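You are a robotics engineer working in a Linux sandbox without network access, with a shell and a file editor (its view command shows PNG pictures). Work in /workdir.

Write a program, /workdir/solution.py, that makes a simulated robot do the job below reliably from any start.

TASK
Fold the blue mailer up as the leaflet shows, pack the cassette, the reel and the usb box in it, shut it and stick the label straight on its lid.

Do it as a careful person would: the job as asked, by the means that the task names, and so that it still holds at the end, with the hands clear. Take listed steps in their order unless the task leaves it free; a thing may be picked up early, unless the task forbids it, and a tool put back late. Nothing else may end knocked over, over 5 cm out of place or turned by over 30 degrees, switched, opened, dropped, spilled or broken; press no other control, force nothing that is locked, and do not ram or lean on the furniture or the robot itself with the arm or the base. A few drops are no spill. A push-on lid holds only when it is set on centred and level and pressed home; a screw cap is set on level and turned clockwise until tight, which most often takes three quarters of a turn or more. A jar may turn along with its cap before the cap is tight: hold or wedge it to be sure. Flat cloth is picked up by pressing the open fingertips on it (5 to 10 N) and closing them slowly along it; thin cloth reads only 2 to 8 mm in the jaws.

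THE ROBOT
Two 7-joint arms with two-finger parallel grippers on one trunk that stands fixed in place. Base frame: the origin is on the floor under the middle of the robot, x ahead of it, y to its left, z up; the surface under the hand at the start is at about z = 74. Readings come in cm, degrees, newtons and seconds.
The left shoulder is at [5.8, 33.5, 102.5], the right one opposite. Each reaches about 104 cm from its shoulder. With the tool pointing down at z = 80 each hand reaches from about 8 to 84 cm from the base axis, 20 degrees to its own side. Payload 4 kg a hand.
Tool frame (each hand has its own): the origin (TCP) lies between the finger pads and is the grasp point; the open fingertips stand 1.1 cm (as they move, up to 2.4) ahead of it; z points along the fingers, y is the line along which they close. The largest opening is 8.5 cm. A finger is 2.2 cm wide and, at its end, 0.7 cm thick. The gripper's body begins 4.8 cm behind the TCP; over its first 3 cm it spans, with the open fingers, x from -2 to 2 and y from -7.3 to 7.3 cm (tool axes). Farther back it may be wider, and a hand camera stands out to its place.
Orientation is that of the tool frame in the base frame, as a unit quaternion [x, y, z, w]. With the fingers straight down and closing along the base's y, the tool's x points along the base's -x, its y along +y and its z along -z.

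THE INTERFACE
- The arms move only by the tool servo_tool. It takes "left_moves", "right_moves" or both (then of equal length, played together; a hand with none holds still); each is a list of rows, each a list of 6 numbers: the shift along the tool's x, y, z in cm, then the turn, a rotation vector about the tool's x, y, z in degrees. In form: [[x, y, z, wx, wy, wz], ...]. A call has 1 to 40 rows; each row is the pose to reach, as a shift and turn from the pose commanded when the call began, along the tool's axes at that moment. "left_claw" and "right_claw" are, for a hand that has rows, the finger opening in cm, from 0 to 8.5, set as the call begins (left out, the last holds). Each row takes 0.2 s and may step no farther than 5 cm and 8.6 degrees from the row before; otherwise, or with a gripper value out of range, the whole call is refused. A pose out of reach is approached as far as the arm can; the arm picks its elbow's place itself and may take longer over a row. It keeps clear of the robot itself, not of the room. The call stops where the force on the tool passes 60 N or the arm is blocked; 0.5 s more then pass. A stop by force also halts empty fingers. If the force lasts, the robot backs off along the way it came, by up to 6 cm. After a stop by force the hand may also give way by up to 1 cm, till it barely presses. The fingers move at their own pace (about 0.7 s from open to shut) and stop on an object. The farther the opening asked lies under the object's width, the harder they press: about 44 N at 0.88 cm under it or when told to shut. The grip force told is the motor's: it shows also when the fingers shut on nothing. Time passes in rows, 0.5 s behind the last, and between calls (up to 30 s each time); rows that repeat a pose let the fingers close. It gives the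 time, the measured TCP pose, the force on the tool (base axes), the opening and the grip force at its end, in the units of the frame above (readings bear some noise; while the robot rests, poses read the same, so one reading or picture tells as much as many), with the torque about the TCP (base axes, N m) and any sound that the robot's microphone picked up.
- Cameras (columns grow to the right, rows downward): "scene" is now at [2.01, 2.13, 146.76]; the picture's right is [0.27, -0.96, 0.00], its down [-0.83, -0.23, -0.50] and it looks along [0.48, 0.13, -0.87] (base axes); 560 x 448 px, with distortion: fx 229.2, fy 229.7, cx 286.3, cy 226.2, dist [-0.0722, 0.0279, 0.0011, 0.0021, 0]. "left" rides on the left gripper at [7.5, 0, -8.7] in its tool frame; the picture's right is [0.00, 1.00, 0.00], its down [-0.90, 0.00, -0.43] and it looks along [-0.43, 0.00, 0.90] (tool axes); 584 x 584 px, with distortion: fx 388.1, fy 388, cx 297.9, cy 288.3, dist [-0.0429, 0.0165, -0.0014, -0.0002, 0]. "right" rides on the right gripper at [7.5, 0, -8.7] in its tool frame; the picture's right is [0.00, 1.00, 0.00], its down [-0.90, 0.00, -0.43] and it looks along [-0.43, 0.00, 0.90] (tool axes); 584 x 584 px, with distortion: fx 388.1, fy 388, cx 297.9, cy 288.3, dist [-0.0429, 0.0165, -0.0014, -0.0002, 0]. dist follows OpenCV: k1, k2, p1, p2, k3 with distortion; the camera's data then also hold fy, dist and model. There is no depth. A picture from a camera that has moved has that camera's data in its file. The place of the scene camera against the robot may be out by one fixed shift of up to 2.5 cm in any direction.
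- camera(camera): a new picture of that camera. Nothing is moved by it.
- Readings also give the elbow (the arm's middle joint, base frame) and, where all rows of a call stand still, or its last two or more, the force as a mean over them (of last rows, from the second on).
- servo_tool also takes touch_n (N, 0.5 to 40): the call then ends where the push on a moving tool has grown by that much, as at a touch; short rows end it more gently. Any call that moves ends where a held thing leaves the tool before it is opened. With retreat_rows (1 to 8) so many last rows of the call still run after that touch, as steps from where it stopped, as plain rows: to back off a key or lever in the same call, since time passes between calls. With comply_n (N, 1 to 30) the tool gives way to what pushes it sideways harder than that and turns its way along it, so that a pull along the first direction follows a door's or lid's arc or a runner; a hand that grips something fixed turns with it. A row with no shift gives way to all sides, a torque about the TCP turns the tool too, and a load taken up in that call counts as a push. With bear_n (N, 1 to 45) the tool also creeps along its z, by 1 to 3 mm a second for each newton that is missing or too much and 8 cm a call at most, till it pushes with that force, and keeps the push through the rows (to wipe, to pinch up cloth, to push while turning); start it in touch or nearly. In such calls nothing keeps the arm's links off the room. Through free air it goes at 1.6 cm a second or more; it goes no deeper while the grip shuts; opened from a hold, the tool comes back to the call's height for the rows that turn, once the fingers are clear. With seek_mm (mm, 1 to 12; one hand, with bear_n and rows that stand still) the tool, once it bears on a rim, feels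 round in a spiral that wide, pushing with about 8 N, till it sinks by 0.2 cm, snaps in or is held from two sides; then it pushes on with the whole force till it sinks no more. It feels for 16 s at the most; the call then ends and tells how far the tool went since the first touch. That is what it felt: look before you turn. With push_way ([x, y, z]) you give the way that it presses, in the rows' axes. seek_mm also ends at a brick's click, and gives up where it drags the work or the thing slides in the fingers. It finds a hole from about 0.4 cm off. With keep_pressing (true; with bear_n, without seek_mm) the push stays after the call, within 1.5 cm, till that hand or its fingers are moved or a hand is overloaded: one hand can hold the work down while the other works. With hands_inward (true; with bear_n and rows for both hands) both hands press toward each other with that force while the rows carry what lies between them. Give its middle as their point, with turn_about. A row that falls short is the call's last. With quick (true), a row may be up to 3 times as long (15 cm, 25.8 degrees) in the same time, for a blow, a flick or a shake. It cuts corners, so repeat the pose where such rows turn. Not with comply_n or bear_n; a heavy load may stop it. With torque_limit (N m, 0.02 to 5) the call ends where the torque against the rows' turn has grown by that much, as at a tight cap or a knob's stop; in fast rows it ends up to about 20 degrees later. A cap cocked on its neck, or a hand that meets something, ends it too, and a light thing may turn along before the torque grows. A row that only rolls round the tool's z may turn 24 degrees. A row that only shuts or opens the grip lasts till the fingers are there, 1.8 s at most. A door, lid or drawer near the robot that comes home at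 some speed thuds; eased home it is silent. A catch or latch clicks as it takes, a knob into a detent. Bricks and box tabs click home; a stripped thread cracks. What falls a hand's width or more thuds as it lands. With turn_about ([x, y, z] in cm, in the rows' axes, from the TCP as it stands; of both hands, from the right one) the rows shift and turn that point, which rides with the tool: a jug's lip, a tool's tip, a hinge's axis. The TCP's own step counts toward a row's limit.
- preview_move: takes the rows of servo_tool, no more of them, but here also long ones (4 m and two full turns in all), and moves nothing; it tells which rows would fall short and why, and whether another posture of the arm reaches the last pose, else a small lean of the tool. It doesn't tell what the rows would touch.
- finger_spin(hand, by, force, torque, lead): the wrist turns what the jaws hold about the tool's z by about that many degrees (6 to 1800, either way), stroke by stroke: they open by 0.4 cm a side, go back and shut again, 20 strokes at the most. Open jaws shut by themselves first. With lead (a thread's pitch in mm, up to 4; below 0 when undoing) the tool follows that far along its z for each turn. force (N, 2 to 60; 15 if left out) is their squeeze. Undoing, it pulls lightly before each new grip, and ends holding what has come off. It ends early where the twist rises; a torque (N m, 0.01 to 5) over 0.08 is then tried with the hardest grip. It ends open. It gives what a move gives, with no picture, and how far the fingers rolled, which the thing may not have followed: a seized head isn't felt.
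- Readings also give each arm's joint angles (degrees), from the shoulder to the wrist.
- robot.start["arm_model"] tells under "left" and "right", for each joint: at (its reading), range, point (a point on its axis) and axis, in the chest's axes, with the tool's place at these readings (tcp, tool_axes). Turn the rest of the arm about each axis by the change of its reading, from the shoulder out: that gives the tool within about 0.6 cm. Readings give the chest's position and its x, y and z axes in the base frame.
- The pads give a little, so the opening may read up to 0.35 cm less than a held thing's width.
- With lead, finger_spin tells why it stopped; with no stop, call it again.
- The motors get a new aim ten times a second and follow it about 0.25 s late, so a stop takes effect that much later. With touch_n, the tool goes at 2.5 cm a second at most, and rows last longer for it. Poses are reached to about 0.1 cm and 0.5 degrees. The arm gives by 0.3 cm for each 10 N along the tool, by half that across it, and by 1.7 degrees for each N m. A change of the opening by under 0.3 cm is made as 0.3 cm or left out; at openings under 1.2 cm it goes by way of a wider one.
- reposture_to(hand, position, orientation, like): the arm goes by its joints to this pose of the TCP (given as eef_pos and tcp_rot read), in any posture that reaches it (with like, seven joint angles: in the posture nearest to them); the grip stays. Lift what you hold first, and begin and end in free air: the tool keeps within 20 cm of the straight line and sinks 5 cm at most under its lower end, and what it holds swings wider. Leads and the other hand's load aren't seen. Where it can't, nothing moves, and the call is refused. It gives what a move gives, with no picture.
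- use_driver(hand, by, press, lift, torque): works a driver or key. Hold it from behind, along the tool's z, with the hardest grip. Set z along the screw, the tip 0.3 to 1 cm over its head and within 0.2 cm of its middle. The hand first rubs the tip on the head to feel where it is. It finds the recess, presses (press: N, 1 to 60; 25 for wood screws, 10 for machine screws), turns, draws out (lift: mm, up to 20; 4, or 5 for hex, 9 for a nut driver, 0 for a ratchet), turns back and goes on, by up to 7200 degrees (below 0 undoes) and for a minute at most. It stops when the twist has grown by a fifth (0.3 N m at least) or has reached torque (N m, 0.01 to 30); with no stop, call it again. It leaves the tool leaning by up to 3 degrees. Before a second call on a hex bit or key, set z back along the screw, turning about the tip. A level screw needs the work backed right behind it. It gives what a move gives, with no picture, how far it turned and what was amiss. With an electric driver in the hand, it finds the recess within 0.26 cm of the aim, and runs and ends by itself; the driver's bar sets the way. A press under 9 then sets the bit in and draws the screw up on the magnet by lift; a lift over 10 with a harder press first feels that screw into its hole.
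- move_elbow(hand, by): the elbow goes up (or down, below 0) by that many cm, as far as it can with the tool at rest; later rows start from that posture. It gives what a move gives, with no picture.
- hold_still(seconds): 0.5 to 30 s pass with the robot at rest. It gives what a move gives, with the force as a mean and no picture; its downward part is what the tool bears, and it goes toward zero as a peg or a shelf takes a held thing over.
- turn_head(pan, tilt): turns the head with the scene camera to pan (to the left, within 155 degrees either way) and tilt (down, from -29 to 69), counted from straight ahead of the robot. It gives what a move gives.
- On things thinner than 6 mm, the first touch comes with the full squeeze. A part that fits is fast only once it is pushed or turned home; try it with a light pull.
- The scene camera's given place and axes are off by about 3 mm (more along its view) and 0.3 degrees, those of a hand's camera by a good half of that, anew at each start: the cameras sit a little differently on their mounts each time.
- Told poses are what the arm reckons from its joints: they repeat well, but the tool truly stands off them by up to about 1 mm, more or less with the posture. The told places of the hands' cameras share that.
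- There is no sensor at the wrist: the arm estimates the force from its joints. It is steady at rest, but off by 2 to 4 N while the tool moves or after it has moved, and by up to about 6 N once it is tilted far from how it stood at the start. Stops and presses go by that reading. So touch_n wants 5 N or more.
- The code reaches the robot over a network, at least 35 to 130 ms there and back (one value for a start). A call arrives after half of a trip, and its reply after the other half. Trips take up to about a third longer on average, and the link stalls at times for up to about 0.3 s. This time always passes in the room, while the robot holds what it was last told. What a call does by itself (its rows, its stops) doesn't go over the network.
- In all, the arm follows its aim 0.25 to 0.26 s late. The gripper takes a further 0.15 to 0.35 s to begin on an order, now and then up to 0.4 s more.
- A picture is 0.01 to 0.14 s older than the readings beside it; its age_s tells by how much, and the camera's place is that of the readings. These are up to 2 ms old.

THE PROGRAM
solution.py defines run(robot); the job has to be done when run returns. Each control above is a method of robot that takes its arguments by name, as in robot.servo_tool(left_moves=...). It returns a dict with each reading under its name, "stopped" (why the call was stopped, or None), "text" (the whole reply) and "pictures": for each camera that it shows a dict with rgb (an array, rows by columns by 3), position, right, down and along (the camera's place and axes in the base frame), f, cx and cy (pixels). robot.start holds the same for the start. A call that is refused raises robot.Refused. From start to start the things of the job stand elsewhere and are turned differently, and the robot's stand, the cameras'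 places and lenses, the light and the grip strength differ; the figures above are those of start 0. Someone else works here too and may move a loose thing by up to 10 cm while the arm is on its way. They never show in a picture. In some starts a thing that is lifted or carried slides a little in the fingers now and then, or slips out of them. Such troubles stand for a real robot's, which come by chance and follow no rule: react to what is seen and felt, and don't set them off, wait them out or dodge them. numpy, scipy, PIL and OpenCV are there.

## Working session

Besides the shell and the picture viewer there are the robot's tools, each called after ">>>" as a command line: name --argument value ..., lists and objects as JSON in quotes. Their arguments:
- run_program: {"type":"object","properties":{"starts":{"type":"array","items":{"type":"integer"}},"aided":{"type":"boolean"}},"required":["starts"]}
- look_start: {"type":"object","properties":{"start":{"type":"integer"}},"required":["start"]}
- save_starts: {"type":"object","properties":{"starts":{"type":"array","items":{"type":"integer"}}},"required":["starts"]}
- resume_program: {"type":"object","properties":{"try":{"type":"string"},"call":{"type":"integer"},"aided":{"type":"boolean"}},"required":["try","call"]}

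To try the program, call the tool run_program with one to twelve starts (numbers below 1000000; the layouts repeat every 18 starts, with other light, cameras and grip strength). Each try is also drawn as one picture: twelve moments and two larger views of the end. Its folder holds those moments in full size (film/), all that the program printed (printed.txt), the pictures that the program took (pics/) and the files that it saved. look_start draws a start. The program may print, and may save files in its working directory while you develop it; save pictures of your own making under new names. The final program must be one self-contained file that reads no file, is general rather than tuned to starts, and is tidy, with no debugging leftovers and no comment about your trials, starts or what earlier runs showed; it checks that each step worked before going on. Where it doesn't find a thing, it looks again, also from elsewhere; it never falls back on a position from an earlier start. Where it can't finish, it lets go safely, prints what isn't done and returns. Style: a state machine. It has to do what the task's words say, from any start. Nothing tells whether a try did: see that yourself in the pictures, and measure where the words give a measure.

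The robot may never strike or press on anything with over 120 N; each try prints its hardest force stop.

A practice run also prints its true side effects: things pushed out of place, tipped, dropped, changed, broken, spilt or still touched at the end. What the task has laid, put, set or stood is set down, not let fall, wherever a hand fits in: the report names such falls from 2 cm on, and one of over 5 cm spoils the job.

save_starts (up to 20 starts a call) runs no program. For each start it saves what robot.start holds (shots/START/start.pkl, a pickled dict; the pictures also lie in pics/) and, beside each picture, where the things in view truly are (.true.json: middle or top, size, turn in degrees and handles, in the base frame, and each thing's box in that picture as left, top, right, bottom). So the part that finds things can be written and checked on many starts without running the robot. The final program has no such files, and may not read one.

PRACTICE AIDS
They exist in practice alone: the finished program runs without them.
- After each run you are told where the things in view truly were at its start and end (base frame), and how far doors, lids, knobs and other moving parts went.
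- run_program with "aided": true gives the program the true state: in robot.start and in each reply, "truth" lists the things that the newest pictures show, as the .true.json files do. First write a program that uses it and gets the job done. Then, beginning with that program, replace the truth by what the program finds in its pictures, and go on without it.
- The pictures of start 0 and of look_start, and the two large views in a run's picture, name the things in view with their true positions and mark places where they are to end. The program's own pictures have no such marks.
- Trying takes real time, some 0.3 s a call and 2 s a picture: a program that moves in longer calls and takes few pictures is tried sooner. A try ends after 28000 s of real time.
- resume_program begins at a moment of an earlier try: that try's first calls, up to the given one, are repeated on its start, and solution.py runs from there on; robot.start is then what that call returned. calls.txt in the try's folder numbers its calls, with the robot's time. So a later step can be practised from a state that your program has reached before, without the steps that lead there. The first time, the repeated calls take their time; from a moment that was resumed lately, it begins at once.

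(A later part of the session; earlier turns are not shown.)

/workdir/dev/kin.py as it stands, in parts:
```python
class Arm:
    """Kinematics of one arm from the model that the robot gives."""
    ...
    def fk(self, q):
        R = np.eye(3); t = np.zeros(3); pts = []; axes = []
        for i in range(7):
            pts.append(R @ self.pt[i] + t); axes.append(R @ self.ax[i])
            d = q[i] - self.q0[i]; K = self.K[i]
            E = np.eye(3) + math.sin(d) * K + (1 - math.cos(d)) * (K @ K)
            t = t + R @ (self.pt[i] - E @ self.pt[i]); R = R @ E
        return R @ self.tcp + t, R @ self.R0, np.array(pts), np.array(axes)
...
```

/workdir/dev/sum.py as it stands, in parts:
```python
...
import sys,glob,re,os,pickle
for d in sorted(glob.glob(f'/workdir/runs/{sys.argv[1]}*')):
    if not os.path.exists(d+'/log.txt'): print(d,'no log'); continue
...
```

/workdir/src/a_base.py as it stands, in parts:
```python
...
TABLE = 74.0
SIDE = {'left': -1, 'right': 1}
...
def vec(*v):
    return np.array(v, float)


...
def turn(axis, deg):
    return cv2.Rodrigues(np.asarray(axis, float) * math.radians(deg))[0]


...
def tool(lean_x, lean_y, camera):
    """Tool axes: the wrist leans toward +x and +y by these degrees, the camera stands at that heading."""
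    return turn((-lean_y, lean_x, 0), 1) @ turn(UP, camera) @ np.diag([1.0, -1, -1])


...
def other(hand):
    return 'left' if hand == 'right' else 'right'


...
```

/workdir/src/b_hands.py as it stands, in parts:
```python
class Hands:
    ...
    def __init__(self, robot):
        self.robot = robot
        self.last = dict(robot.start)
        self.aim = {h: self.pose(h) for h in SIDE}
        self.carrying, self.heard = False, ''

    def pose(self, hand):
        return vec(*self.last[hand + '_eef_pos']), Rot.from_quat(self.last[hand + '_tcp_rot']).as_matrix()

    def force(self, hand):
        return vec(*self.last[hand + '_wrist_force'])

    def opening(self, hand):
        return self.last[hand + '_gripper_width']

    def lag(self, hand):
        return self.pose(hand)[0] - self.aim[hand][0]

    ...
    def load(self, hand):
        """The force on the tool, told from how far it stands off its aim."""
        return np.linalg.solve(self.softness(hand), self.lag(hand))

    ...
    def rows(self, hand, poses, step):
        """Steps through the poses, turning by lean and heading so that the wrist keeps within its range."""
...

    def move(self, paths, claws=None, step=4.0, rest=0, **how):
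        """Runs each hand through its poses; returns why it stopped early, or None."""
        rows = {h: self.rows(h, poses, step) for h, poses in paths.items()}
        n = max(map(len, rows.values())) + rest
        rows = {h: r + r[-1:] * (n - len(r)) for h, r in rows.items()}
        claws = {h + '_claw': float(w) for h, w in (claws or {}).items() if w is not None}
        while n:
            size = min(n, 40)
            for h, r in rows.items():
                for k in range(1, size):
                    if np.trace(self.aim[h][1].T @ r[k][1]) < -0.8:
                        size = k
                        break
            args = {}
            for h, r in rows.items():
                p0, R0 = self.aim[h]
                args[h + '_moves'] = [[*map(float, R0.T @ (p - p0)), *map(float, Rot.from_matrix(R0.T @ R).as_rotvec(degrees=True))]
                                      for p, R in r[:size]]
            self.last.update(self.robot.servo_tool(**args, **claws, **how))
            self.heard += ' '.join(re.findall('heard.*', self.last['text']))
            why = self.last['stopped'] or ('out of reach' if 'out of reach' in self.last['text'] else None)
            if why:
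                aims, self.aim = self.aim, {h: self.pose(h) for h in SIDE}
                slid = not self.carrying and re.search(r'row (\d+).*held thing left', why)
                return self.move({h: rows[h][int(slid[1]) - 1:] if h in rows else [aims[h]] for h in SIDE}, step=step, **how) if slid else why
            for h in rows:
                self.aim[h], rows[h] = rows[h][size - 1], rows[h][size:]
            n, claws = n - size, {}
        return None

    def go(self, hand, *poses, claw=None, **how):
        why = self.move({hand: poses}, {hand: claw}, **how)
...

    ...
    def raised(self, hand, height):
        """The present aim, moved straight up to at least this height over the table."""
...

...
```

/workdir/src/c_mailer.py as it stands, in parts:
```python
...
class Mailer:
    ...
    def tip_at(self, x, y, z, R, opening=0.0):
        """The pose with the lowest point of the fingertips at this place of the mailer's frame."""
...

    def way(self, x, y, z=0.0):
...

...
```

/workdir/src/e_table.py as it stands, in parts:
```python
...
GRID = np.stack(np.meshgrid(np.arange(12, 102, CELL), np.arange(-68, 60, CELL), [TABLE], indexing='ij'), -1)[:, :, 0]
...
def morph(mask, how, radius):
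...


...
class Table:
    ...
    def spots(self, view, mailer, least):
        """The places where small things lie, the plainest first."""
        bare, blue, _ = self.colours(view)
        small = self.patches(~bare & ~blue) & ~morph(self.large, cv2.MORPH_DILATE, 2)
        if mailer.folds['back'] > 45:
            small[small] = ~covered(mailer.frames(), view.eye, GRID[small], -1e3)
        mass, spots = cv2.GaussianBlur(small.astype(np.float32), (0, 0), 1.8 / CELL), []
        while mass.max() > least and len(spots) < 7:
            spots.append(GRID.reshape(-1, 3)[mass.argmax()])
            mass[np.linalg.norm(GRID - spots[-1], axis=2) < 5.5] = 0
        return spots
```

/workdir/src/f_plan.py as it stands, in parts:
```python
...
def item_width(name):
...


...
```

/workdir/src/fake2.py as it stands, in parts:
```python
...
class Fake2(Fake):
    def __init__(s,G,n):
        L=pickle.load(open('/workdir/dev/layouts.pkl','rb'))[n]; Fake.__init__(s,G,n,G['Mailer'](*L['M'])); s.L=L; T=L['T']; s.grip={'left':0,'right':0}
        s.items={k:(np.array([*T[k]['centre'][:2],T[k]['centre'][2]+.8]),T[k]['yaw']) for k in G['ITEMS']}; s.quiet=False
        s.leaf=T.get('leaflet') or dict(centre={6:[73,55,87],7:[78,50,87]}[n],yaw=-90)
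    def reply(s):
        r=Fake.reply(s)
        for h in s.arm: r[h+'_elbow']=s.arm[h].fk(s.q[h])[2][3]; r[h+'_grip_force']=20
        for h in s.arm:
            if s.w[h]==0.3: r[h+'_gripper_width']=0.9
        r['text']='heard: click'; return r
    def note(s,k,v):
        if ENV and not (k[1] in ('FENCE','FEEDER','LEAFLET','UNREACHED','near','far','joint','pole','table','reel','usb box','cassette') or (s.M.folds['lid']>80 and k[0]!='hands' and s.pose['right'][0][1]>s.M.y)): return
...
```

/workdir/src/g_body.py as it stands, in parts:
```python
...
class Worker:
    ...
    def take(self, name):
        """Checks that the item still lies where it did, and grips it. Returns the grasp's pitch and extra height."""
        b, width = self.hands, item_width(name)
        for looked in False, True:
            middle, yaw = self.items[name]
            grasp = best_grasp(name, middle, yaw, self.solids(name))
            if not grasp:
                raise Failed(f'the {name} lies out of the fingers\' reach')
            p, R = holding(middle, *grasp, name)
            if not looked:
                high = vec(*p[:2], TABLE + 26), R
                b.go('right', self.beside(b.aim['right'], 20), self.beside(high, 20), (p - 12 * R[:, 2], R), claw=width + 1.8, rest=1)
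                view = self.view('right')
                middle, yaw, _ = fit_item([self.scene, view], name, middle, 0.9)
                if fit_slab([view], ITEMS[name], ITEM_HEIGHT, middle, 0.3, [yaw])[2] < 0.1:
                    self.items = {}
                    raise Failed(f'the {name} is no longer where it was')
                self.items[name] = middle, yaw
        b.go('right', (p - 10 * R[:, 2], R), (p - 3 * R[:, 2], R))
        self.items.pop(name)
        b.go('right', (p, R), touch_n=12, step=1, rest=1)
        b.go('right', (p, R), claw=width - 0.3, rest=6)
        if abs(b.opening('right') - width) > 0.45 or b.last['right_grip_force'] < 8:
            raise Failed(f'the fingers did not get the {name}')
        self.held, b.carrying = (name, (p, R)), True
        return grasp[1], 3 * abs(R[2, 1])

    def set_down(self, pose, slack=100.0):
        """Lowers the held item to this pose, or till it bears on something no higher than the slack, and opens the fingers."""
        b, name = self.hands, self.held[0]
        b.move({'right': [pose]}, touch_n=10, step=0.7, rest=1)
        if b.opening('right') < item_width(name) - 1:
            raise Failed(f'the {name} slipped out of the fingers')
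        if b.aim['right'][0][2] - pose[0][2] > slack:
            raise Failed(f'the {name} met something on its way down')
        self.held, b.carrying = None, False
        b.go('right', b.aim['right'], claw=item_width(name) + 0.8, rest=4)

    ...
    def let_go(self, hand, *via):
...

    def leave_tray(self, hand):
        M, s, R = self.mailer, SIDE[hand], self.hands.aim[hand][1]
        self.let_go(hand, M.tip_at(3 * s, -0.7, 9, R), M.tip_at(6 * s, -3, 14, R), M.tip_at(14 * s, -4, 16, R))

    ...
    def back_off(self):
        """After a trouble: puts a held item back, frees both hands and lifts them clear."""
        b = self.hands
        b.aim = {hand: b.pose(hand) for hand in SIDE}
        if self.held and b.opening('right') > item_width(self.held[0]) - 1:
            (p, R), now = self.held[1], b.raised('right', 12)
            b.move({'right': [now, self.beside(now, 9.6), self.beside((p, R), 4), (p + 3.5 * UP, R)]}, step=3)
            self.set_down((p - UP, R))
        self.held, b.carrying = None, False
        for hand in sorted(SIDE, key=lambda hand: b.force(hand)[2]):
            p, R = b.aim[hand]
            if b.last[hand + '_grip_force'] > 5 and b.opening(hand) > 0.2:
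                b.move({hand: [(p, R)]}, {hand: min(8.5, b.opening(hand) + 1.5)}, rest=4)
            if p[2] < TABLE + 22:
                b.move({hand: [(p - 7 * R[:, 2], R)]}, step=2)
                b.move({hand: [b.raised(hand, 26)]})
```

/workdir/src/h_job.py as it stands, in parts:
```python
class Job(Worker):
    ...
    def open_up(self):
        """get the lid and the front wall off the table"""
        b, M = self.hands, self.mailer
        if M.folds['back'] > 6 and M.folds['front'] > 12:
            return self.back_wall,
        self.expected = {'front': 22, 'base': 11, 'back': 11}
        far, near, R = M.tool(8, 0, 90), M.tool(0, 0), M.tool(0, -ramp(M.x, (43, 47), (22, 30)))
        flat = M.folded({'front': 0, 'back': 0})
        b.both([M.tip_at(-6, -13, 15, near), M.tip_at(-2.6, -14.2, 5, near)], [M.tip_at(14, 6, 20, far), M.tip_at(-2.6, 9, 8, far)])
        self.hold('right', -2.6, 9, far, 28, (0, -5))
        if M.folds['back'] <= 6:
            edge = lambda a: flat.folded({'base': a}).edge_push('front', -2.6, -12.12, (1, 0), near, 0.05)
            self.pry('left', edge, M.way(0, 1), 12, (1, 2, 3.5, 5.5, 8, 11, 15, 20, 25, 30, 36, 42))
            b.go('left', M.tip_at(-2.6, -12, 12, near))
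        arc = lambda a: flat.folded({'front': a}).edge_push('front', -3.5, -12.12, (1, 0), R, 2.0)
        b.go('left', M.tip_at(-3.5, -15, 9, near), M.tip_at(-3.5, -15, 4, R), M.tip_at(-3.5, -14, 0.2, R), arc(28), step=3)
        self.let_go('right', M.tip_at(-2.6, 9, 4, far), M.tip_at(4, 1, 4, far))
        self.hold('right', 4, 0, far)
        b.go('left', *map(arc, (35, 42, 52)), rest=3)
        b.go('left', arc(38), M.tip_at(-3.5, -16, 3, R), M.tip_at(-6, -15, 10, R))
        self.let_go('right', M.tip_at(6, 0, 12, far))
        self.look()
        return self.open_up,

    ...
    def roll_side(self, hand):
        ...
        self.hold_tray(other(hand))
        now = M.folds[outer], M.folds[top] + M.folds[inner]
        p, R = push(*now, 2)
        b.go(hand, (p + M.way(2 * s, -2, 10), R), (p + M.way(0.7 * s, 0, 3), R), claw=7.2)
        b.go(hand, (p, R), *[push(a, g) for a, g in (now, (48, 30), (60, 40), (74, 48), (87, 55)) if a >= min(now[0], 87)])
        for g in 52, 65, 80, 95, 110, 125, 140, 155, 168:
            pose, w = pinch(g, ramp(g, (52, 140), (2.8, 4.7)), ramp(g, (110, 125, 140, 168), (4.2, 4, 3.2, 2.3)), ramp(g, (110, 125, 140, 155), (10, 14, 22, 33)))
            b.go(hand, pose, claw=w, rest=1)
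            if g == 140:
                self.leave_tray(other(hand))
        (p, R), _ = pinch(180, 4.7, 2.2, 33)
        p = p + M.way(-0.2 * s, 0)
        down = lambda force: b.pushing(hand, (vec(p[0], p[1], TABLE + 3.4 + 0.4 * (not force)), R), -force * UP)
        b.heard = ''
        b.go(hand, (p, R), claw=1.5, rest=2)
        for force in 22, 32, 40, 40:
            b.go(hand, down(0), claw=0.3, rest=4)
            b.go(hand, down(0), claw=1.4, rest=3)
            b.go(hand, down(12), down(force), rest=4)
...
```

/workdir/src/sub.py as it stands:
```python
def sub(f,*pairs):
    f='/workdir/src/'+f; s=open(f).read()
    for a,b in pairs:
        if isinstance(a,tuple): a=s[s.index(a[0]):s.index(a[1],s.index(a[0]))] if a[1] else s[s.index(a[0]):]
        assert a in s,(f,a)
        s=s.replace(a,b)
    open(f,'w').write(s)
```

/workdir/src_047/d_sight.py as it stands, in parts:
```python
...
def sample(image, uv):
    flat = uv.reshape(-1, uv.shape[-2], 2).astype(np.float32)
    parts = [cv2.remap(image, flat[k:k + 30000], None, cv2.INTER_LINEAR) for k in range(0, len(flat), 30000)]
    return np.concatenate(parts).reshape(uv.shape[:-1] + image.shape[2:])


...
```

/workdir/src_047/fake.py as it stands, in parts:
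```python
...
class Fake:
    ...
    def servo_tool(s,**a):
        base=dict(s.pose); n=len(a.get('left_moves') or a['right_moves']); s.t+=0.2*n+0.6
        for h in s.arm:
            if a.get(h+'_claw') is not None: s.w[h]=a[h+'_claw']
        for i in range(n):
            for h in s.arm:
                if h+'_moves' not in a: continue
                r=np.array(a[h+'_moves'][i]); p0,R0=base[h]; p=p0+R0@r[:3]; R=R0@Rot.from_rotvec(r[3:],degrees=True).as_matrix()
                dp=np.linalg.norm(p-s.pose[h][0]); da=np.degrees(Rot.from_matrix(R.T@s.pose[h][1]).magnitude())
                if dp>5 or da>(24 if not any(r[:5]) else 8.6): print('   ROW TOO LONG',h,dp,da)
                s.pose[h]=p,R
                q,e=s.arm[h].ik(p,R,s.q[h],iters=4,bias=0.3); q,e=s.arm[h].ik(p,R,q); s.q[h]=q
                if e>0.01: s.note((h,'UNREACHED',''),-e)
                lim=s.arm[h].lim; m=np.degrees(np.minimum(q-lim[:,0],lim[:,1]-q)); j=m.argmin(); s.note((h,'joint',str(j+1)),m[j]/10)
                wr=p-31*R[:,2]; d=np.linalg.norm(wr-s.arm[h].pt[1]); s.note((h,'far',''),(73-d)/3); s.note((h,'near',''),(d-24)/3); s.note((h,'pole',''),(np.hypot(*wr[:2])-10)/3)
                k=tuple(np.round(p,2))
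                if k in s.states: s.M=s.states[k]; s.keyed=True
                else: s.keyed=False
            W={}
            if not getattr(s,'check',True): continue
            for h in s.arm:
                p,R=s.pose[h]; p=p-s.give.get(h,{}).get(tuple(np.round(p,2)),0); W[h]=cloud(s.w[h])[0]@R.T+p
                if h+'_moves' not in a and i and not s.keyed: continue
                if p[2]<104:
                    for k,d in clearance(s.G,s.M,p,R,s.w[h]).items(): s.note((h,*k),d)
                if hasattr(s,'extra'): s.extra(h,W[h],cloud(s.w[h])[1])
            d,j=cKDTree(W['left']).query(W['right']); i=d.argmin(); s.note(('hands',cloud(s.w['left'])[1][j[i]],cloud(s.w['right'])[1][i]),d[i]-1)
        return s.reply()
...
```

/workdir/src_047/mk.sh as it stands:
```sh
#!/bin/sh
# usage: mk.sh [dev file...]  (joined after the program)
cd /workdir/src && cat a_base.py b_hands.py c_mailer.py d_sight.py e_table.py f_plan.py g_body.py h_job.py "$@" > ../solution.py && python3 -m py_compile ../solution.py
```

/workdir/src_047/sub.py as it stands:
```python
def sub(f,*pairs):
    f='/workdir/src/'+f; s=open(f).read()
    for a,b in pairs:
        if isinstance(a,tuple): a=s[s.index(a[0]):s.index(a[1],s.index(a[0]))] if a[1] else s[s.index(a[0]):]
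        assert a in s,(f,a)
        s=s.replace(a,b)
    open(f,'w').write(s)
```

```bash
cd /workdir; cat dev/kin.py | cut -c1-220; cat > dev/clear1.py <<'E'
import pickle,sys,glob,numpy as np
sys.path.insert(0,'/workdir/src')
from fake import *
def seg(a,b,c,d):
    s=np.linspace(0,1,25)[:,None]; A=a+(b-a)*s; B=c+(d-c)*s; D=np.linalg.norm(A[:,None]-B,axis=2); i=np.unravel_index(D.argmin(),D.shape); return D.min(),i[0]/24,i[1]/24
st=pickle.load(open('/workdir/shots/0/start.pkl','rb'))
arm={h:Arm(st['arm_model'][h],np.array(st['chest position'])) for h in('left','right')}
def chain(h,q):
    p,R,P=arm[h].fk(np.radians(q))[:3]; return dict(sh=P[1],el=P[3],wr=P[5],p=p,R=R,P=P)
if __name__=='__main__':
  for run,calls in (('048_start49',(78,79,80,81,82)),('048_start56',(115,116,117,118,119))):
    J=pickle.load(open(f'/workdir/runs/{run}/dev.pkl','rb'))['joints']
    for n,l,r in J:
        if n in calls:
            L,Rr=chain('left',l),chain('right',r); print(run,n,l,r)
            for k,c in (('L',L),('R',Rr)): print('   ',k,'el',c['el'].round(1),'wr',c['wr'].round(1),'tcp',c['p'].round(1),'x',c['R'][:,0].round(2))
            print('    fore-fore',np.round(seg(L['el'],L['wr'],Rr['el'],Rr['wr']),2),'hand-hand',np.round(seg(L['wr'],L['p'],Rr['wr'],Rr['p']),2),'Lhand-Rfore',np.round(seg(L['wr'],L['p'],Rr['el'],Rr['wr']),2))
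E
python3 dev/clear1.py
```

```text
class Arm:
    """Kinematics of one arm from the model that the robot gives."""
    def __init__(self, model, chest):
        self.q0 = np.radians(model['at']); self.lim = np.radians(model['range'])
        self.pt = np.array(model['point']) + chest; self.ax = np.array([unit(a) for a in model['axis']])
        self.tcp = np.array(model['tcp']) + chest
        self.R0 = Rot.from_matrix(np.array(model['tool_axes']).T).as_matrix()
        self.K = [np.cross(np.eye(3), a) for a in self.ax]
    def fk(self, q):
        R = np.eye(3); t = np.zeros(3); pts = []; axes = []
        for i in range(7):
            pts.append(R @ self.pt[i] + t); axes.append(R @ self.ax[i])
            d = q[i] - self.q0[i]; K = self.K[i]
            E = np.eye(3) + math.sin(d) * K + (1 - math.cos(d)) * (K @ K)
            t = t + R @ (self.pt[i] - E @ self.pt[i]); R = R @ E
        return R @ self.tcp + t, R @ self.R0, np.array(pts), np.array(axes)
    def ik(self, p, R, q, iters=40, bias=0.0):
        q = np.array(q, float)
        for _ in range(iters):
            pc, Rc, pts, axes = self.fk(q)
            e = np.r_[(p - pc) / 30, Rot.from_matrix(R @ Rc.T).as_rotvec()]
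            if np.abs(e).max() < 2e-3 and not bias: break
            J = np.vstack([np.cross(axes, pc - pts).T / 30, axes.T])
            Ji = J.T @ np.linalg.inv(J @ J.T + 1e-3 * np.eye(6))
            u = (q - self.lim.mean(1)) / (np.ptp(self.lim, axis=1) / 2)
            dq = Ji @ e - (np.eye(7) - Ji @ J) @ (bias * (u ** 7 + np.array([0, 0, 0.1 * (q[2] + 0.2), 0, 0, 0, 0])))
            q = np.clip(q + dq * min(1, 0.3 / max(np.abs(dq).max(), 1e-9)), self.lim[:, 0], self.lim[:, 1])
        return q, np.abs(e).max()
048_start49 78 [32.0, 53.1, -32.1, 89.1, 33.7, 48.2, 101.1] [25.3, 54.8, 6.5, 73.9, -17.9, 48.8, -7.5]
    L el [ 34.7  15.8 128. ] wr [ 39.3  -7.4 107.3] tcp [38.8 -7.4 76.4] x [-1.   -0.04  0.01]
    R el [ 37.3 -18.8 126.7] wr [ 60.7 -10.8 107.1] tcp [61.  -6.  76.6] x [1.   0.05 0.02]
    fore-fore [15.56  1.    0.5 ] hand-hand [21.67  0.    0.  ] Lhand-Rfore [15.56  0.    0.5 ]
048_start49 79 [29.6, 48.4, -35.5, 84.7, 30.2, 57.3, 105.2] [25.3, 54.8, 6.5, 73.9, -17.9, 48.7, -7.5]
    L el [ 33.5  18.2 130.7] wr [ 40.6  -7.4 113.9] tcp [40.1 -7.4 82.9] x [-1.   -0.04  0.02]
    R el [ 37.3 -18.8 126.7] wr [ 60.7 -10.8 107.1] tcp [61.1 -6.  76.6] x [1.   0.05 0.02]
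    fore-fore [11.33  1.    0.42] hand-hand [20.45  0.21  0.  ] Lhand-Rfore [11.33  0.    0.42]
048_start49 80 [29.6, 48.4, -35.5, 84.7, 30.2, 57.3, 105.2] [25.3, 54.8, 6.5, 73.9, -17.9, 48.7, -7.5]
    L el [ 33.5  18.2 130.7] wr [ 40.6  -7.4 113.9] tcp [40.1 -7.4 82.9] x [-1.   -0.04  0.02]
    R el [ 37.3 -18.8 126.7] wr [ 60.7 -10.8 107.1] tcp [61.1 -6.  76.6] x [1.   0.05 0.02]
    fore-fore [11.33  1.    0.42] hand-hand [20.45  0.21  0.  ] Lhand-Rfore [11.33  0.    0.42]
048_start49 81 [29.6, 48.4, -35.5, 84.7, 30.2, 57.3, 105.2] [25.3, 54.8, 6.5, 73.9, -17.9, 48.7, -7.5]
    L el [ 33.5  18.2 130.7] wr [ 40.6  -7.4 113.9] tcp [40.1 -7.4 82.9] x [-1.   -0.04  0.02]
    R el [ 37.3 -18.8 126.7] wr [ 60.7 -10.8 107.1] tcp [61.1 -6.  76.6] x [1.   0.05 0.02]
    fore-fore [11.33  1.    0.42] hand-hand [20.45  0.21  0.  ] Lhand-Rfore [11.33  0.    0.42]
048_start49 82 [29.4, 48.2, -35.1, 84.6, 30.6, 57.0, 105.0] [24.9, 49.9, 7.1, 73.6, -16.5, 55.2, -8.4]
    L el [ 33.4  18.3 130.8] wr [ 40.9  -7.2 114. ] tcp [40.8 -7.2 83. ] x [-1.   -0.05  0.  ]
    R el [ 35.5 -19.9 129.5] wr [ 60.4 -11.7 112.3] tcp [60.2 -7.1 81.7] x [1.   0.05 0.  ]
    fore-fore [13.14  1.    0.5 ] hand-hand [19.43  1.    0.96] Lhand-Rfore [13.14  0.    0.5 ]
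048_start56 115 [24.0, 14.6, 24.7, 115.0, -51.6, 61.6, 171.9] [-20.1, 64.7, -29.8, 94.0, -81.5, 21.1, 95.9]
    L el [ 16.2  29.1 143.2] wr [ 40.8  30.5 123.7] tcp [41.9 11.7 99.2] x [-0.8  -0.5   0.35]
    R el [ 41.4 -46.6 120.8] wr [ 55.9 -34.7  95.5] tcp [ 68.8 -14.1  76.4] x [ 0.86 -0.08  0.5 ]
    fore-fore [72.49  1.    0.83] hand-hand [42.87  1.    0.75] Lhand-Rfore [48.58  1.    1.  ]
048_start56 116 [101.7, 37.8, 51.3, 133.2, -43.4, -6.4, 152.4] [-20.0, 64.6, -29.8, 94.1, -81.7, 20.9, 96.0]
    L el [  1.4   7.2 135.4] wr [ 18.9   5.1 109.3] tcp [39.   2.3 86. ] x [-0.76 -0.17 -0.63]
    R el [ 41.4 -46.5 120.8] wr [ 55.8 -34.6  95.6] tcp [ 68.7 -14.   76.4] x [ 0.86 -0.08  0.5 ]
    fore-fore [54.45  1.    0.58] hand-hand [34.42  1.    0.75] Lhand-Rfore [41.63  1.    1.  ]
048_start56 117 [110.8, 36.8, 60.8, 134.1, -61.0, -1.1, 169.9] [-20.0, 64.6, -29.8, 94.1, -81.7, 20.9, 96.1]
    L el [ -2.3   8.7 135.9] wr [ 17.2   5.4 111.4] tcp [37.3  2.4 88.1] x [-0.76 -0.17 -0.63]
    R el [ 41.4 -46.5 120.8] wr [ 55.8 -34.6  95.6] tcp [ 68.7 -14.   76.4] x [ 0.86 -0.07  0.5 ]
    fore-fore [55.78  1.    0.5 ] hand-hand [36.18  1.    0.71] Lhand-Rfore [42.13  1.    1.  ]
048_start56 118 [110.8, 37.0, 60.8, 134.1, -61.0, -1.1, 169.8] [-20.0, 64.6, -29.8, 94.1, -81.7, 20.9, 96.1]
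    L el [ -2.3   8.6 135.8] wr [ 17.2   5.4 111.3] tcp [37.3  2.5 88. ] x [-0.76 -0.17 -0.63]
    R el [ 41.4 -46.5 120.8] wr [ 55.8 -34.6  95.6] tcp [ 68.7 -14.   76.4] x [ 0.86 -0.07  0.5 ]
    fore-fore [55.76  1.    0.5 ] hand-hand [36.19  1.    0.71] Lhand-Rfore [42.17  1.    1.  ]
048_start56 119 [110.8, 37.0, 60.8, 134.1, -61.0, -1.1, 169.8] [-25.3, 56.9, -27.8, 100.4, -76.8, 25.8, 91.7]
    L el [ -2.3   8.6 135.8] wr [ 17.2   5.4 111.3] tcp [37.3  2.5 88. ] x [-0.76 -0.17 -0.63]
    R el [ 37.4 -48.5 125.7] wr [ 52.9 -39.3 100. ] tcp [ 65.9 -18.7  80.8] x [ 0.86 -0.08  0.5 ]
    fore-fore [56.68  1.    0.58] hand-hand [36.22  1.    0.92] Lhand-Rfore [46.18  1.    1.  ]
```

```bash
cd /workdir; cat > dev/clear2.py <<'E'
"""closest approaches per state over runs: python3 dev/clear2.py '04[78]*'"""
import sys,re; sys.path.insert(0,'/workdir/dev')
from clear1 import *
from collections import defaultdict
best=defaultdict(dict)
for d in sorted(glob.glob(f'/workdir/runs/{sys.argv[1]}')):
    D=pickle.load(open(d+'/dev.pkl','rb')); S=[(s['call'],' '.join(s['state'])) for s in D['states']]
    for n,l,r in D['joints']:
        nm=[s for c,s in S if c<n]; nm=nm[-1] if nm else '?'
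        L,R=chain('left',l),chain('right',r)
        v={'arm':min(seg(L['el'],L['wr'],R['el'],R['wr'])[0],seg(L['wr'],L['p'],R['el'],R['wr'])[0],seg(R['wr'],R['p'],L['el'],L['wr'])[0])}
        for k,c in(('bodyL',L),('bodyR',R)): v[k]=min(seg(c['el'],c['wr'],np.array([0,0,90.]),np.array([0,0,150.]))[0],seg(c['sh'],c['el'],np.array([0,0,120.]),np.array([0,0,150.]))[0])
        for k,x in v.items():
            if x<best[nm].get(k,(99,))[0]: best[nm][k]=(round(x,1),d.split('/')[-1].replace('_start','/'),n)
for nm,v in best.items():
    o={k:x for k,x in v.items() if x[0]<19}
    if o: print(nm,o)
E
python3 dev/clear2.py '04[78]*'
```

```text
arrange {'bodyL': (np.float64(16.8), '047/40', 39), 'bodyR': (np.float64(6.8), '047/40', 35)}
open_up {'arm': (np.float64(11.3), '048/49', 96), 'bodyL': (np.float64(9.3), '047/37', 157)}
back_wall {'bodyL': (np.float64(6.9), '048/56', 97)}
roll_side right {'bodyR': (np.float64(12.1), '048/62', 261)}
roll_side left {'bodyL': (np.float64(12.3), '047/30', 325)}
pack {'arm': (np.float64(18.8), '047/42', 371)}
recover {'arm': (np.float64(10.3), '048/49', 101), 'bodyL': (np.float64(8.1), '048/56', 118)}
```

```bash
cd /workdir; python3 - <<'E'
import pickle
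L=pickle.load(open('dev/layouts.pkl','rb'))
for n in sorted(L) if isinstance(L,dict) else range(len(L)):
    l=L[n]; T=l['T']; print(n,[round(v) for v in l['M'][:3]],*[(k[:4],round(T[k]['centre'][0]),round(T[k]['centre'][1])) for k in ('cassette','reel','usb box','label feeder') if k in T])
E
grep -n "ITEMS\|FAILED\|STATE" runs/048_start50/log.txt | head -8 | cut -c1-200; grep -n "find_items" runs/048_start50/log.txt | head -12 | cut -c1-120;  grep -n "take" runs/048_start48/log.txt | head -6 | cut -c1-160; grep -n "take" runs/047_start42/log.txt | head -6 | cut -c1-160
```

```text
0 [36, 8, 276] ('cass', 72, -26) ('reel', 41, -22) ('usb ', 55, -15) ('labe', 45, 44)
1 [49, -8, 163] ('cass', 39, -42) ('reel', 71, -37) ('usb ', 59, -37) ('labe', 41, 27)
2 [49, -2, 9] ('cass', 34, -24) ('reel', 50, -22) ('usb ', 65, -27) ('labe', 39, 38)
3 [53, -7, 307] ('cass', 76, -19) ('reel', 48, -31) ('usb ', 57, -30) ('labe', 45, 37)
4 [47, 1, 148] ('cass', 33, -36) ('reel', 57, -28) ('usb ', 68, -29) ('labe', 43, 28)
5 [55, -6, 295] ('cass', 43, -36) ('reel', 76, -31) ('usb ', 68, -42) ('labe', 48, 29)
6 [45, 0, 275] ('cass', 76, -15) ('reel', 45, -29) ('usb ', 65, -20) ('labe', 54, 44)
7 [62, -5, 36] ('cass', 49, -28) ('reel', 69, -34) ('usb ', 80, -18) ('labe', 57, 38)
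8 [36, -1, 237] ('cass', 36, -25) ('reel', 52, -11) ('usb ', 65, -15) ('labe', 33, 45)
9 [54, 2, 281] ('cass', 50, -32) ('reel', 59, -27) ('usb ', 72, -25) ('labe', 48, 36)
10 [54, -16, 53] ('cass', 62, -44) ('reel', 71, -44) ('usb ', 74, -30) ('labe', 47, 20)
11 [61, -10, 35] ('cass', 72, -37) ('reel', 49, -39) ('usb ', 62, -34) ('labe', 51, 27)
1:STATE 0 survey call 0 t 0
12:STATE 1 arrange call 15 t 26
18:FAILED the right hand was stopped: out of reach
19:STATE 2 recover call 22 t 36
22:FAILED the left hand was stopped: out of reach
23:STATE 3 recover call 24 t 38
26:FAILED the left hand was stopped: out of reach
27:STATE 4 recover call 26 t 40
13:  16 28s go_home:937<find_items:957 l[46.0,34.9,104.0]F[-1,0,-3]w0.0 r[45.9,-35.0,104.0]F[-1,1,0]w0.0 |   
14:  17 29s go_home:939<find_items:957 l[46.0,34.9,104.0]F[-1,0,-3]w0.0 |   
15:  18 30s go_home:939<find_items:957 r[45.9,-35.0,104.0]F[-1,1,0]w0.0 |   
16:  20 33s find_items:965<find_items:1764 r[47.8,-16.4,95.3]F[0,1,1]w0.0 |   
17:  22 36s find_items:965<find_items:1764 l[46.8,36.5,105.2]F[12,29,20]w0.0 r[46.2,29.8,102.0]F[-12,-28,-20]w0.0 |   ri
23:  28 49s take:1019<park:1191 r[29.5,-13.4,88.5]F[1,1,0]w7.0 |   
24:  30 50s take:1026<park:1191 r[29.2,-14.1,79.5]F[1,1,-1]w7.0 |   
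25:  31 52s take:1028<park:1191 r[29.2,-14.2,76.5]F[2,1,0]w7.0 |   
26:  32 55s take:1029<park:1191 r[29.2,-14.2,76.5]F[2,1,0]w5.3 |   
36:  42 77s take:1019<park:1191 r[42.5,-27.7,88.5]F[1,1,-1]w6.0 |   
37:  44 78s take:1026<park:1191 r[43.2,-27.7,79.6]F[2,-1,-1]w6.0 |   
29:  36 65s take:931<park:1103 r[44.3,-28.9,88.3]F[-0,-1,0]w7.1 |   
30:  38 67s take:938<park:1103 r[44.8,-29.2,79.4]F[-1,1,0]w7.1 |   
31:  39 69s take:940<park:1103 r[45.0,-29.2,76.4]F[3,0,-0]w7.1 |   
32:  40 70s take:941<park:1103 r[45.0,-29.3,76.4]F[3,0,0]w5.4 |   
41:  49 85s take:931<park:1103 r[63.9,-19.6,88.6]F[2,0,-0]w6.1 |   
42:  51 86s take:938<park:1103 r[64.4,-19.8,79.7]F[-0,0,1]w6.1 |   
```

```bash
cd /workdir/src; python3 - <<'E'
from sub import sub
sub('b_hands.py',
("""        self.carrying, self.heard = False, ''
""","""        self.claw = {h: self.opening(h) for h in SIDE}
        self.carrying, self.heard = False, ''
"""),
("""    def lag(self, hand):""","""    def grips(self, hand):
        \"\"\"Whether something keeps the fingers from closing as far as they were told.\"\"\"
        return self.opening(hand) > self.claw[hand] + 0.15

    def lag(self, hand):"""),
("""    def move(self, paths, claws=None, step=4.0, rest=0, **how):""","""    def move(self, paths, claws=None, step=4.0, rest=0, retry=True, **how):"""),
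("""        claws = {h + '_claw': float(w) for h, w in (claws or {}).items() if w is not None}
""","""        claws = {h: float(w) for h, w in (claws or {}).items() if w is not None}
        self.claw.update(claws)
"""),
("""self.robot.servo_tool(**args, **claws, **how))""","""self.robot.servo_tool(**args, **{h + '_claw': w for h, w in claws.items()}, **how))"""),
(("""                aims, self.aim = self.aim,""","""            for h in rows:
                self.aim[h], rows[h]"""),
"""                slid = not self.carrying and re.search(r'row (\\d+).*held thing left', why)
                cramped = retry and re.search(r"row (\\d+): the arm would meet the robot's body", self.last['text'])
                for h in rows if cramped else ():
                    self.last.update(self.robot.move_elbow(hand=h, by=20))
                aims, self.aim = self.aim, {h: self.pose(h) for h in SIDE}
                if not (slid or cramped):
                    return why
                left = {h: rows[h][int((slid or cramped)[1]) - 1:] if h in rows else [aims[h]] for h in SIDE}
                return self.move(left, step=step, retry=not cramped, **how)
"""))
sub('d_sight.py',
("""    flat = uv.reshape(-1, uv.shape[-2], 2).astype(np.float32)
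""","""    if not uv.size:
        return np.zeros(uv.shape[:-1] + image.shape[2:])
    flat = uv.reshape(-1, uv.shape[-2], 2).astype(np.float32)
"""))
sub('e_table.py',
("""        \"\"\"The places where small things lie, the plainest first.\"\"\"""","""        \"\"\"The places on the right hand's side where small things lie, the plainest first.\"\"\""""),
("""& ~morph(self.large, cv2.MORPH_DILATE, 2)
""","""& ~morph(self.large, cv2.MORPH_DILATE, 2) & (GRID[..., 1] < 10)
"""))
sub('g_body.py',
("""        b.go('right', (p, R), claw=width - 0.3, rest=6)
        if abs(b.opening('right') - width) > 0.45 or b.last['right_grip_force'] < 8:
""","""        b.go('right', (p, R), claw=width - 0.5, rest=6)
        if not b.grips('right') or b.opening('right') > width + 0.45:
"""),
("""        if b.opening('right') < item_width(name) - 1:
""","""        if not b.grips('right'):
"""),
("""        if self.held and b.opening('right') > item_width(self.held[0]) - 1:""","""        if self.held and b.grips('right'):"""),
(("""        for hand in sorted(SIDE, key=lambda hand: b.force(hand)[2]):""",None),
"""        order = sorted(SIDE, key=lambda hand: b.force(hand)[2])
        for hand in order:
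            if b.grips(hand):
                b.move({hand: [b.aim[hand]]}, {hand: min(8.5, b.opening(hand) + 1.5)}, rest=4)
            p, R = b.aim[hand]
            if p[2] < TABLE + 22:
                b.move({hand: [(p - 7 * R[:, 2], R)]}, step=2)
        for hand in 2 * order:
            p, R = b.raised(hand, 26)
            b.move({hand: [(p, R)]})
            p, R = b.aim[hand]
            b.move({hand: [(vec(max(p[0], 42), -SIDE[hand] * max(-SIDE[hand] * p[1], 12), p[2]), R)]}, touch_n=15 if p[2] < TABLE + 22 else None)
"""))
sub('h_job.py',("far, near, R = M.tool(8, 0, 90)","far, near, R = M.tool(30, 0, 90)"))
E
grep -n "touch_n" ../runs/047_start42/calls.txt | head -2 | cut -c1-200; sed -n '/def move/,/def go/p' b_hands.py
```

```text
    def move(self, paths, claws=None, step=4.0, rest=0, retry=True, **how):
        """Runs each hand through its poses; returns why it stopped early, or None."""
        rows = {h: self.rows(h, poses, step) for h, poses in paths.items()}
        n = max(map(len, rows.values())) + rest
        rows = {h: r + r[-1:] * (n - len(r)) for h, r in rows.items()}
        claws = {h: float(w) for h, w in (claws or {}).items() if w is not None}
        self.claw.update(claws)
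        while n:
            size = min(n, 40)
            for h, r in rows.items():
                for k in range(1, size):
                    if np.trace(self.aim[h][1].T @ r[k][1]) < -0.8:
                        size = k
                        break
            args = {}
            for h, r in rows.items():
                p0, R0 = self.aim[h]
                args[h + '_moves'] = [[*map(float, R0.T @ (p - p0)), *map(float, Rot.from_matrix(R0.T @ R).as_rotvec(degrees=True))]
                                      for p, R in r[:size]]
            self.last.update(self.robot.servo_tool(**args, **{h + '_claw': w for h, w in claws.items()}, **how))
            self.heard += ' '.join(re.findall('heard.*', self.last['text']))
            why = self.last['stopped'] or ('out of reach' if 'out of reach' in self.last['text'] else None)
            if why:
                slid = not self.carrying and re.search(r'row (\d+).*held thing left', why)
                cramped = retry and re.search(r"row (\d+): the arm would meet the robot's body", self.last['text'])
                for h in rows if cramped else ():
                    self.last.update(self.robot.move_elbow(hand=h, by=20))
                aims, self.aim = self.aim, {h: self.pose(h) for h in SIDE}
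                if not (slid or cramped):
                    return why
                left = {h: rows[h][int((slid or cramped)[1]) - 1:] if h in rows else [aims[h]] for h in SIDE}
                return self.move(left, step=step, retry=not cramped, **how)
            for h in rows:
                self.aim[h], rows[h] = rows[h][size - 1], rows[h][size:]
            n, claws = n - size, {}
        return None

    def go(self, hand, *poses, claw=None, **how):
```

```bash
cd /workdir/src; python3 - <<'E'
from sub import sub
sub('g_body.py',("touch_n=15 if p[2] < TABLE + 22 else None)","touch_n=15)"))
sub('fake.py',("""            d,j=cKDTree(W['left'])""","""            C={h:s.arm[h].fk(s.q[h]) for h in s.arm}; u=np.linspace(0,1,12)[:,None]; F={h:c[2][3]+(c[2][5]-c[2][3])*u for h,c in C.items()}; H={h:c[2][5]+(c[0]-c[2][5])*u*0.7 for h,c in C.items()}
            s.note(('hands','arms',''),min(np.linalg.norm(a[:,None]-b,axis=2).min() for a,b in((F['left'],F['right']),(F['left'],H['right']),(H['left'],F['right'])))-15)
            d,j=cKDTree(W['left'])"""))
E
./mk.sh; cd /tmp; (timeout 550 python3 /workdir/src/fake2.py 10 open_up roll_side > f10.txt 2>&1 &  timeout 550 python3 /workdir/src/fake2.py 4 open_up roll_side > f4.txt 2>&1; wait); cut -c1-330 f10.txt; grep -i "hands\|h:" f4.txt | cut -c1-250
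```

```text
LAYOUT 10
Trying to clear the items away and turn the blank square to the robot: the fingers did not get the usb box
Trying to clear the items away and turn the blank square to the robot: the fingers did not get the usb box
Trying to clear the items away and turn the blank square to the robot: the fingers did not get the usb box
Trying to clear the items away and turn the blank square to the robot: the fingers did not get the usb box
Trying to clear the items away and turn the blank square to the robot: the fingers did not get the usb box
Trying to clear the items away and turn the blank square to the robot: the fingers did not get the usb box
Trying to clear the items away and turn the blank square to the robot: the fingers did not get the usb box
Trying to clear the items away and turn the blank square to the robot: the fingers did not get the usb box
Not done: could not get the hands clear and find the mailer again; the steps after it were left out.
time 205
Not done: could not get the hands clear and find the mailer again; the steps after it were left out.
```

```bash
cd /workdir/src; python3 - <<'E'
from sub import sub
sub('fake2.py',("""            if s.w[h]==0.3: r[h+'_gripper_width']=0.9
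""","""            if s.w[h]==0.3: r[h+'_gripper_width']=0.9
            if round(s.w[h],2) in (3.7,4.7,4.9,4.82): r[h+'_gripper_width']+=0.5
"""))
E
python3 -c "
import runpy;G=runpy.run_path('/workdir/solution.py');print([G['item_width'](n) for n in G['ITEMS']])"
cd /tmp; (timeout 550 python3 /workdir/src/fake2.py 10 open_up roll_side > f10.txt 2>&1 &  timeout 550 python3 /workdir/src/fake2.py 4 open_up roll_side > f4.txt 2>&1; wait); cut -c1-300 f10.txt; grep -i "hands\|h:" f4.txt | cut -c1-250
```

```text
[4.2, 5.2, 5.317961866265923]
LAYOUT 10
349 roll_side:1437: h:link-/link+ 0.0[-1.7,-0.2,-0.6]
350 roll_side:1437: h:vis/body -0.6[-1.7,-0.2,-0.6], r:right outer/link- 0.4, r:right top/link- 0.4
353 roll_side>leave_tray:1439: h:cam/body -0.7[-1.8,-1.0,9.3], h:cam/vis -1.0[-1.7,-0.7,6.5]
354 roll_side:1437: r:right front ear/link- 0.4, r:right outer/link- 0.3
355 roll_side:1437: r:right outer/link- 0.4
356 roll_side:1444: r:right inner/link+ 0.4, r:right top/palm 0.3
358 roll_side:1446: r:right back ear/link- 0.2[8.8,2.2,1.8], r:right front ear/link- 0.2[8.8,2.2,1.8], r:right inner/link+ -0.1[8.8,2.2,1.8], r:right outer/link- -0.0[8.8,2.2,1.8], r:right top/palm -0.1[8.8,2.2,1.8]
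359 roll_side:1447: r:right inner/palm -0.0[8.8,2.2,1.8], r:right outer/palm 0.1[8.8,2.2,1.8]
361 roll_side:1448: r:right front ear/palm 0.2[8.8,2.0,0.8], r:right outer/palm -0.0[8.8,2.0,0.8]
363 roll_side:1451: r:right top/palm 0.3
419 roll_side>hold_tray:1430: r:right inner/link- 0.4, r:right top/link- 0.4
430 roll_side:1437: h:link-/link+ 0.0[-7.2,2.3,4.1]
431 roll_side:1437: h:body/vis -0.6[-7.5,2.3,3.2], l:left outer/link+ 0.4, l:left top/link+ 0.4
434 roll_side>leave_tray:1439: h:body/cam -0.7[-7.5,2.3,3.2], h:body/vis -0.7[-7.5,2.3,3.2], h:vis/cam -0.9[-7.5,2.3,3.2]
435 roll_side:1437: l:left front ear/link+ 0.4, l:left outer/link+ 0.3
436 roll_side:1437: l:left outer/link+ 0.4
437 roll_side:1444: l:left inner/link- 0.4, l:left top/palm 0.3
439 roll_side:1446: l:left back ear/link+ 0.2[-8.8,2.2,1.8], l:left front ear/link+ 0.2[-8.8,2.2,1.8], l:left inner/link- -0.1[-8.8,2.2,1.8], l:left outer/link+ -0.0[-8.8,2.2,1.8], l:left top/palm -0.1[-8.8,2.2,1.8]
440 roll_side:1447: l:left inner/palm -0.0[-8.8,2.2,1.8], l:left outer/palm 0.1[-8.8,2.2,1.8]
442 roll_side:1448: l:left front ear/palm 0.2[-9.0,2.0,0.6], l:left outer/palm -0.0[-9.2,1.9,-0.1]
443 roll_side:1451: l:left top/palm 0.3
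time 724
312 roll_side:1437: h:link-/link+ 0.0[-1.6,-0.2,-0.3]
313 roll_side:1437: h:vis/body -0.6[-1.6,-0.2,-0.3], r:right outer/link- 0.4, r:right top/link- 0.4
316 roll_side>leave_tray:1439: h:cam/body -0.7[-1.8,-1.0,9.3], h:cam/vis -0.9[-1.7,-0.7,6.6]
394 roll_side:1437: h:link-/link+ 0.0[-7.2,2.3,4.1]
395 roll_side:1437: h:body/vis -0.6[-7.5,2.3,3.2], l:left outer/link+ 0.4, l:left top/link+ 0.4
397 roll_side>leave_tray:1439: h:body/cam -0.7[-7.5,2.3,3.2], h:body/vis -0.7[-7.5,2.3,3.2], h:vis/cam -0.9[-7.5,2.3,3.2]
```

```bash
cd /workdir/src; python3 - <<'E'
from sub import sub
sub('h_job.py',("""            if g == 140:
                self.leave_tray(other(hand))
""","""            if g == (95 if now[1] < 0 else 125):
                self.leave_tray(other(hand))
"""))
sub('g_body.py',("""        self.let_go(hand, M.tip_at(3 * s, -0.7, 9, R), M.tip_at(6 * s, -3, 14, R), M.tip_at(14 * s, -4, 16, R))""",
"""        leaning = turn(M.way(0, s), 12) @ R
        self.let_go(hand, M.tip_at(2.8 * s, 0, 4, R), M.tip_at(3 * s, -0.7, 9, leaning), M.tip_at(6 * s, -3, 14, leaning), M.tip_at(14 * s, -4, 16, R))"""))
E
./mk.sh; cd /tmp; timeout 550 python3 /workdir/src/fake2.py 4 roll_side > f4.txt 2>&1; grep  "h:\|tray" f4.txt | cut -c1-250; grep -n "roll_side" /workdir/runs/05[5-7]_start51/log.txt | grep -i "STATE\|64\|stop" | cut -c1-200
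```

```text
311 roll_side:1438: h:link-/link+ 0.0[-1.6,-0.2,-0.3]
313 roll_side>leave_tray:1440: h:cam/vis -0.4[-1.6,-0.3,4.3], h:link-/link+ -0.1[-1.6,-0.2,1.2]
381 roll_side>hold_tray:1431: r:right inner/link- 0.4, r:right top/link- 0.4
392 roll_side:1438: h:link-/link+ 0.0[-7.2,2.3,4.1]
394 roll_side>leave_tray:1440: h:link-/link+ -0.1[-7.2,2.3,4.1], h:vis/cam -0.4[-7.2,2.3,4.1]
/workdir/runs/055_start51/log.txt:1:STATE 1 roll_side right call 162 t 0
/workdir/runs/055_start51/log.txt:3:  164 404s roll_side:1414 l[47.3,-10.2,76.8]F[0,0,15]w0.00g25T[0.21,-0.27,0.05] r[47.4,-36.6,81.1]F[0,-1,1]w7.21g0T[-0.24,-0.20,-0.05] |   
/workdir/runs/055_start51/log.txt:32:  193 446s roll_side:1438 r[47.3,-21.7,77.5]F[1,-1,6]w1.72g3T[0.23,0.15,0.08] | RT=64.6  
/workdir/runs/056_start51/log.txt:1:STATE 1 roll_side right call 162 t 0
/workdir/runs/056_start51/log.txt:3:  164 404s roll_side:1414 l[47.3,-10.2,76.8]F[0,0,15]w0.00g25T[0.21,-0.27,0.05] r[47.4,-36.6,81.1]F[0,-1,1]w7.21g0T[-0.24,-0.20,-0.05] |   
/workdir/runs/056_start51/log.txt:32:  193 450s roll_side:1441 r[47.3,-21.7,77.6]F[1,-0,2]w1.68g1T[0.13,0.10,0.06] | RI=113.7 RT=63.5 stopped in row 2 (right hand): the held thing left the tool; the c
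/workdir/runs/057_start51/log.txt:1:STATE 1 roll_side right call 162 t 0
/workdir/runs/057_start51/log.txt:3:  164 404s roll_side:1414 l[47.3,-10.2,76.8]F[0,0,15]w0.00g25T[0.21,-0.27,0.05] r[47.4,-36.6,81.1]F[0,-1,1]w7.21g0T[-0.24,-0.20,-0.05] |   
/workdir/runs/057_start51/log.txt:15:  176 420s roll_side:1425 r[47.4,-21.3,78.3]F[1,1,2]w1.48g0T[-0.10,-0.02,0.13] | RO=89.9 RI=109.6 RT=69.3 stopped in row 3 (right hand): the held thing left the to
/workdir/runs/057_start51/log.txt:20:  181 427s roll_side:1427 r[47.3,-21.1,77.5]F[1,-1,16]w1.64g0T[0.34,0.40,0.07] |   
/workdir/runs/057_start51/log.txt:25:  186 434s roll_side:1429 r[47.3,-21.1,77.4]F[5,-2,45]w1.08g2T[0.01,1.64,-0.19] | RI=108.6 RT=70.1  
/workdir/runs/057_start51/log.txt:27:  188 438s roll_side:1428 r[47.3,-21.0,77.5]F[3,2,2]w1.00g2T[-0.17,0.24,-0.01] | RI=101.4 RT=78.7 stopped in row 4 (right hand): the held thing left the tool; the 
/workdir/runs/057_start51/log.txt:34:STATE 2 roll_side right call 193 t 448
```

```bash
cd /workdir/src; python3 - <<'E'
from sub import sub
sub('h_job.py',("if g == (95 if now[1] < 0 else 125):","if g == 110:"))
sub('g_body.py',("""        leaning = turn(M.way(0, s), 12) @ R
        self.let_go(hand, M.tip_at(2.8 * s, 0, 4, R), M.tip_at(3 * s, -0.7, 9, leaning), M.tip_at(6 * s, -3, 14, leaning), M.tip_at(14 * s, -4, 16, R))""",
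"""        self.let_go(hand, M.tip_at(3 * s, -0.7, 9, R), M.tip_at(6 * s, -3, 14, R), M.tip_at(14 * s, -4, 16, R))"""))
E
./mk.sh; cd /tmp; timeout 550 python3 /workdir/src/fake2.py 4 roll_side > f4.txt 2>&1; grep  "h:\|tray" f4.txt | cut -c1-250; cd /workdir; grep -n "STATE.*back_wall" runs/048_start56/log.txt | head -2;  grep -n "ITEMS\|STATE" runs/048_start62/log.txt | head -8 | cut -c1-200; ls runs/048_start62/pics | head -20 | tr '\n' ' '
```

```text
313 roll_side>leave_tray:1439: h:link-/link+ 0.7
383 roll_side>hold_tray:1430: r:right inner/link- 0.4, r:right top/link- 0.4
395 roll_side>leave_tray:1439: h:link-/link+ 0.7
82:STATE 9 back_wall call 87 t 162
93:STATE 10 back_wall call 99 t 208
1:STATE 0 survey call 0 t 0
12:STATE 1 arrange call 15 t 28
25:ITEMS reel:51.9,-11.5,4(off -0.2,0.1,0) UB:65.0,-14.7,137(off -0.1,0.0,1)
26:STATE 2 arrange call 31 t 47
39:ITEMS reel:51.9,-11.5,3(off -0.2,0.1,0) UB:65.0,-14.7,138(off -0.1,0.0,0)
40:STATE 3 arrange call 47 t 64
54:ITEMS reel:51.9,-11.5,3(off -0.2,0.1,0) UB:65.0,-14.7,138(off -0.1,0.0,0) cassette:36.6,-24.7,144(off -0.2,-0.5,-1)
55:STATE 4 arrange call 65 t 84
000_left.json 000_left.png 000_right.json 000_right.png 000_scene.json 000_scene.png 006_scene.json 006_scene.png 008_left.json 008_left.png 011_left.json 011_left.png 015_right.json 015_right.png 017_right.json 017_right.png 023_scene.json 023_scene.png 025_right.json 025_right.png 
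```

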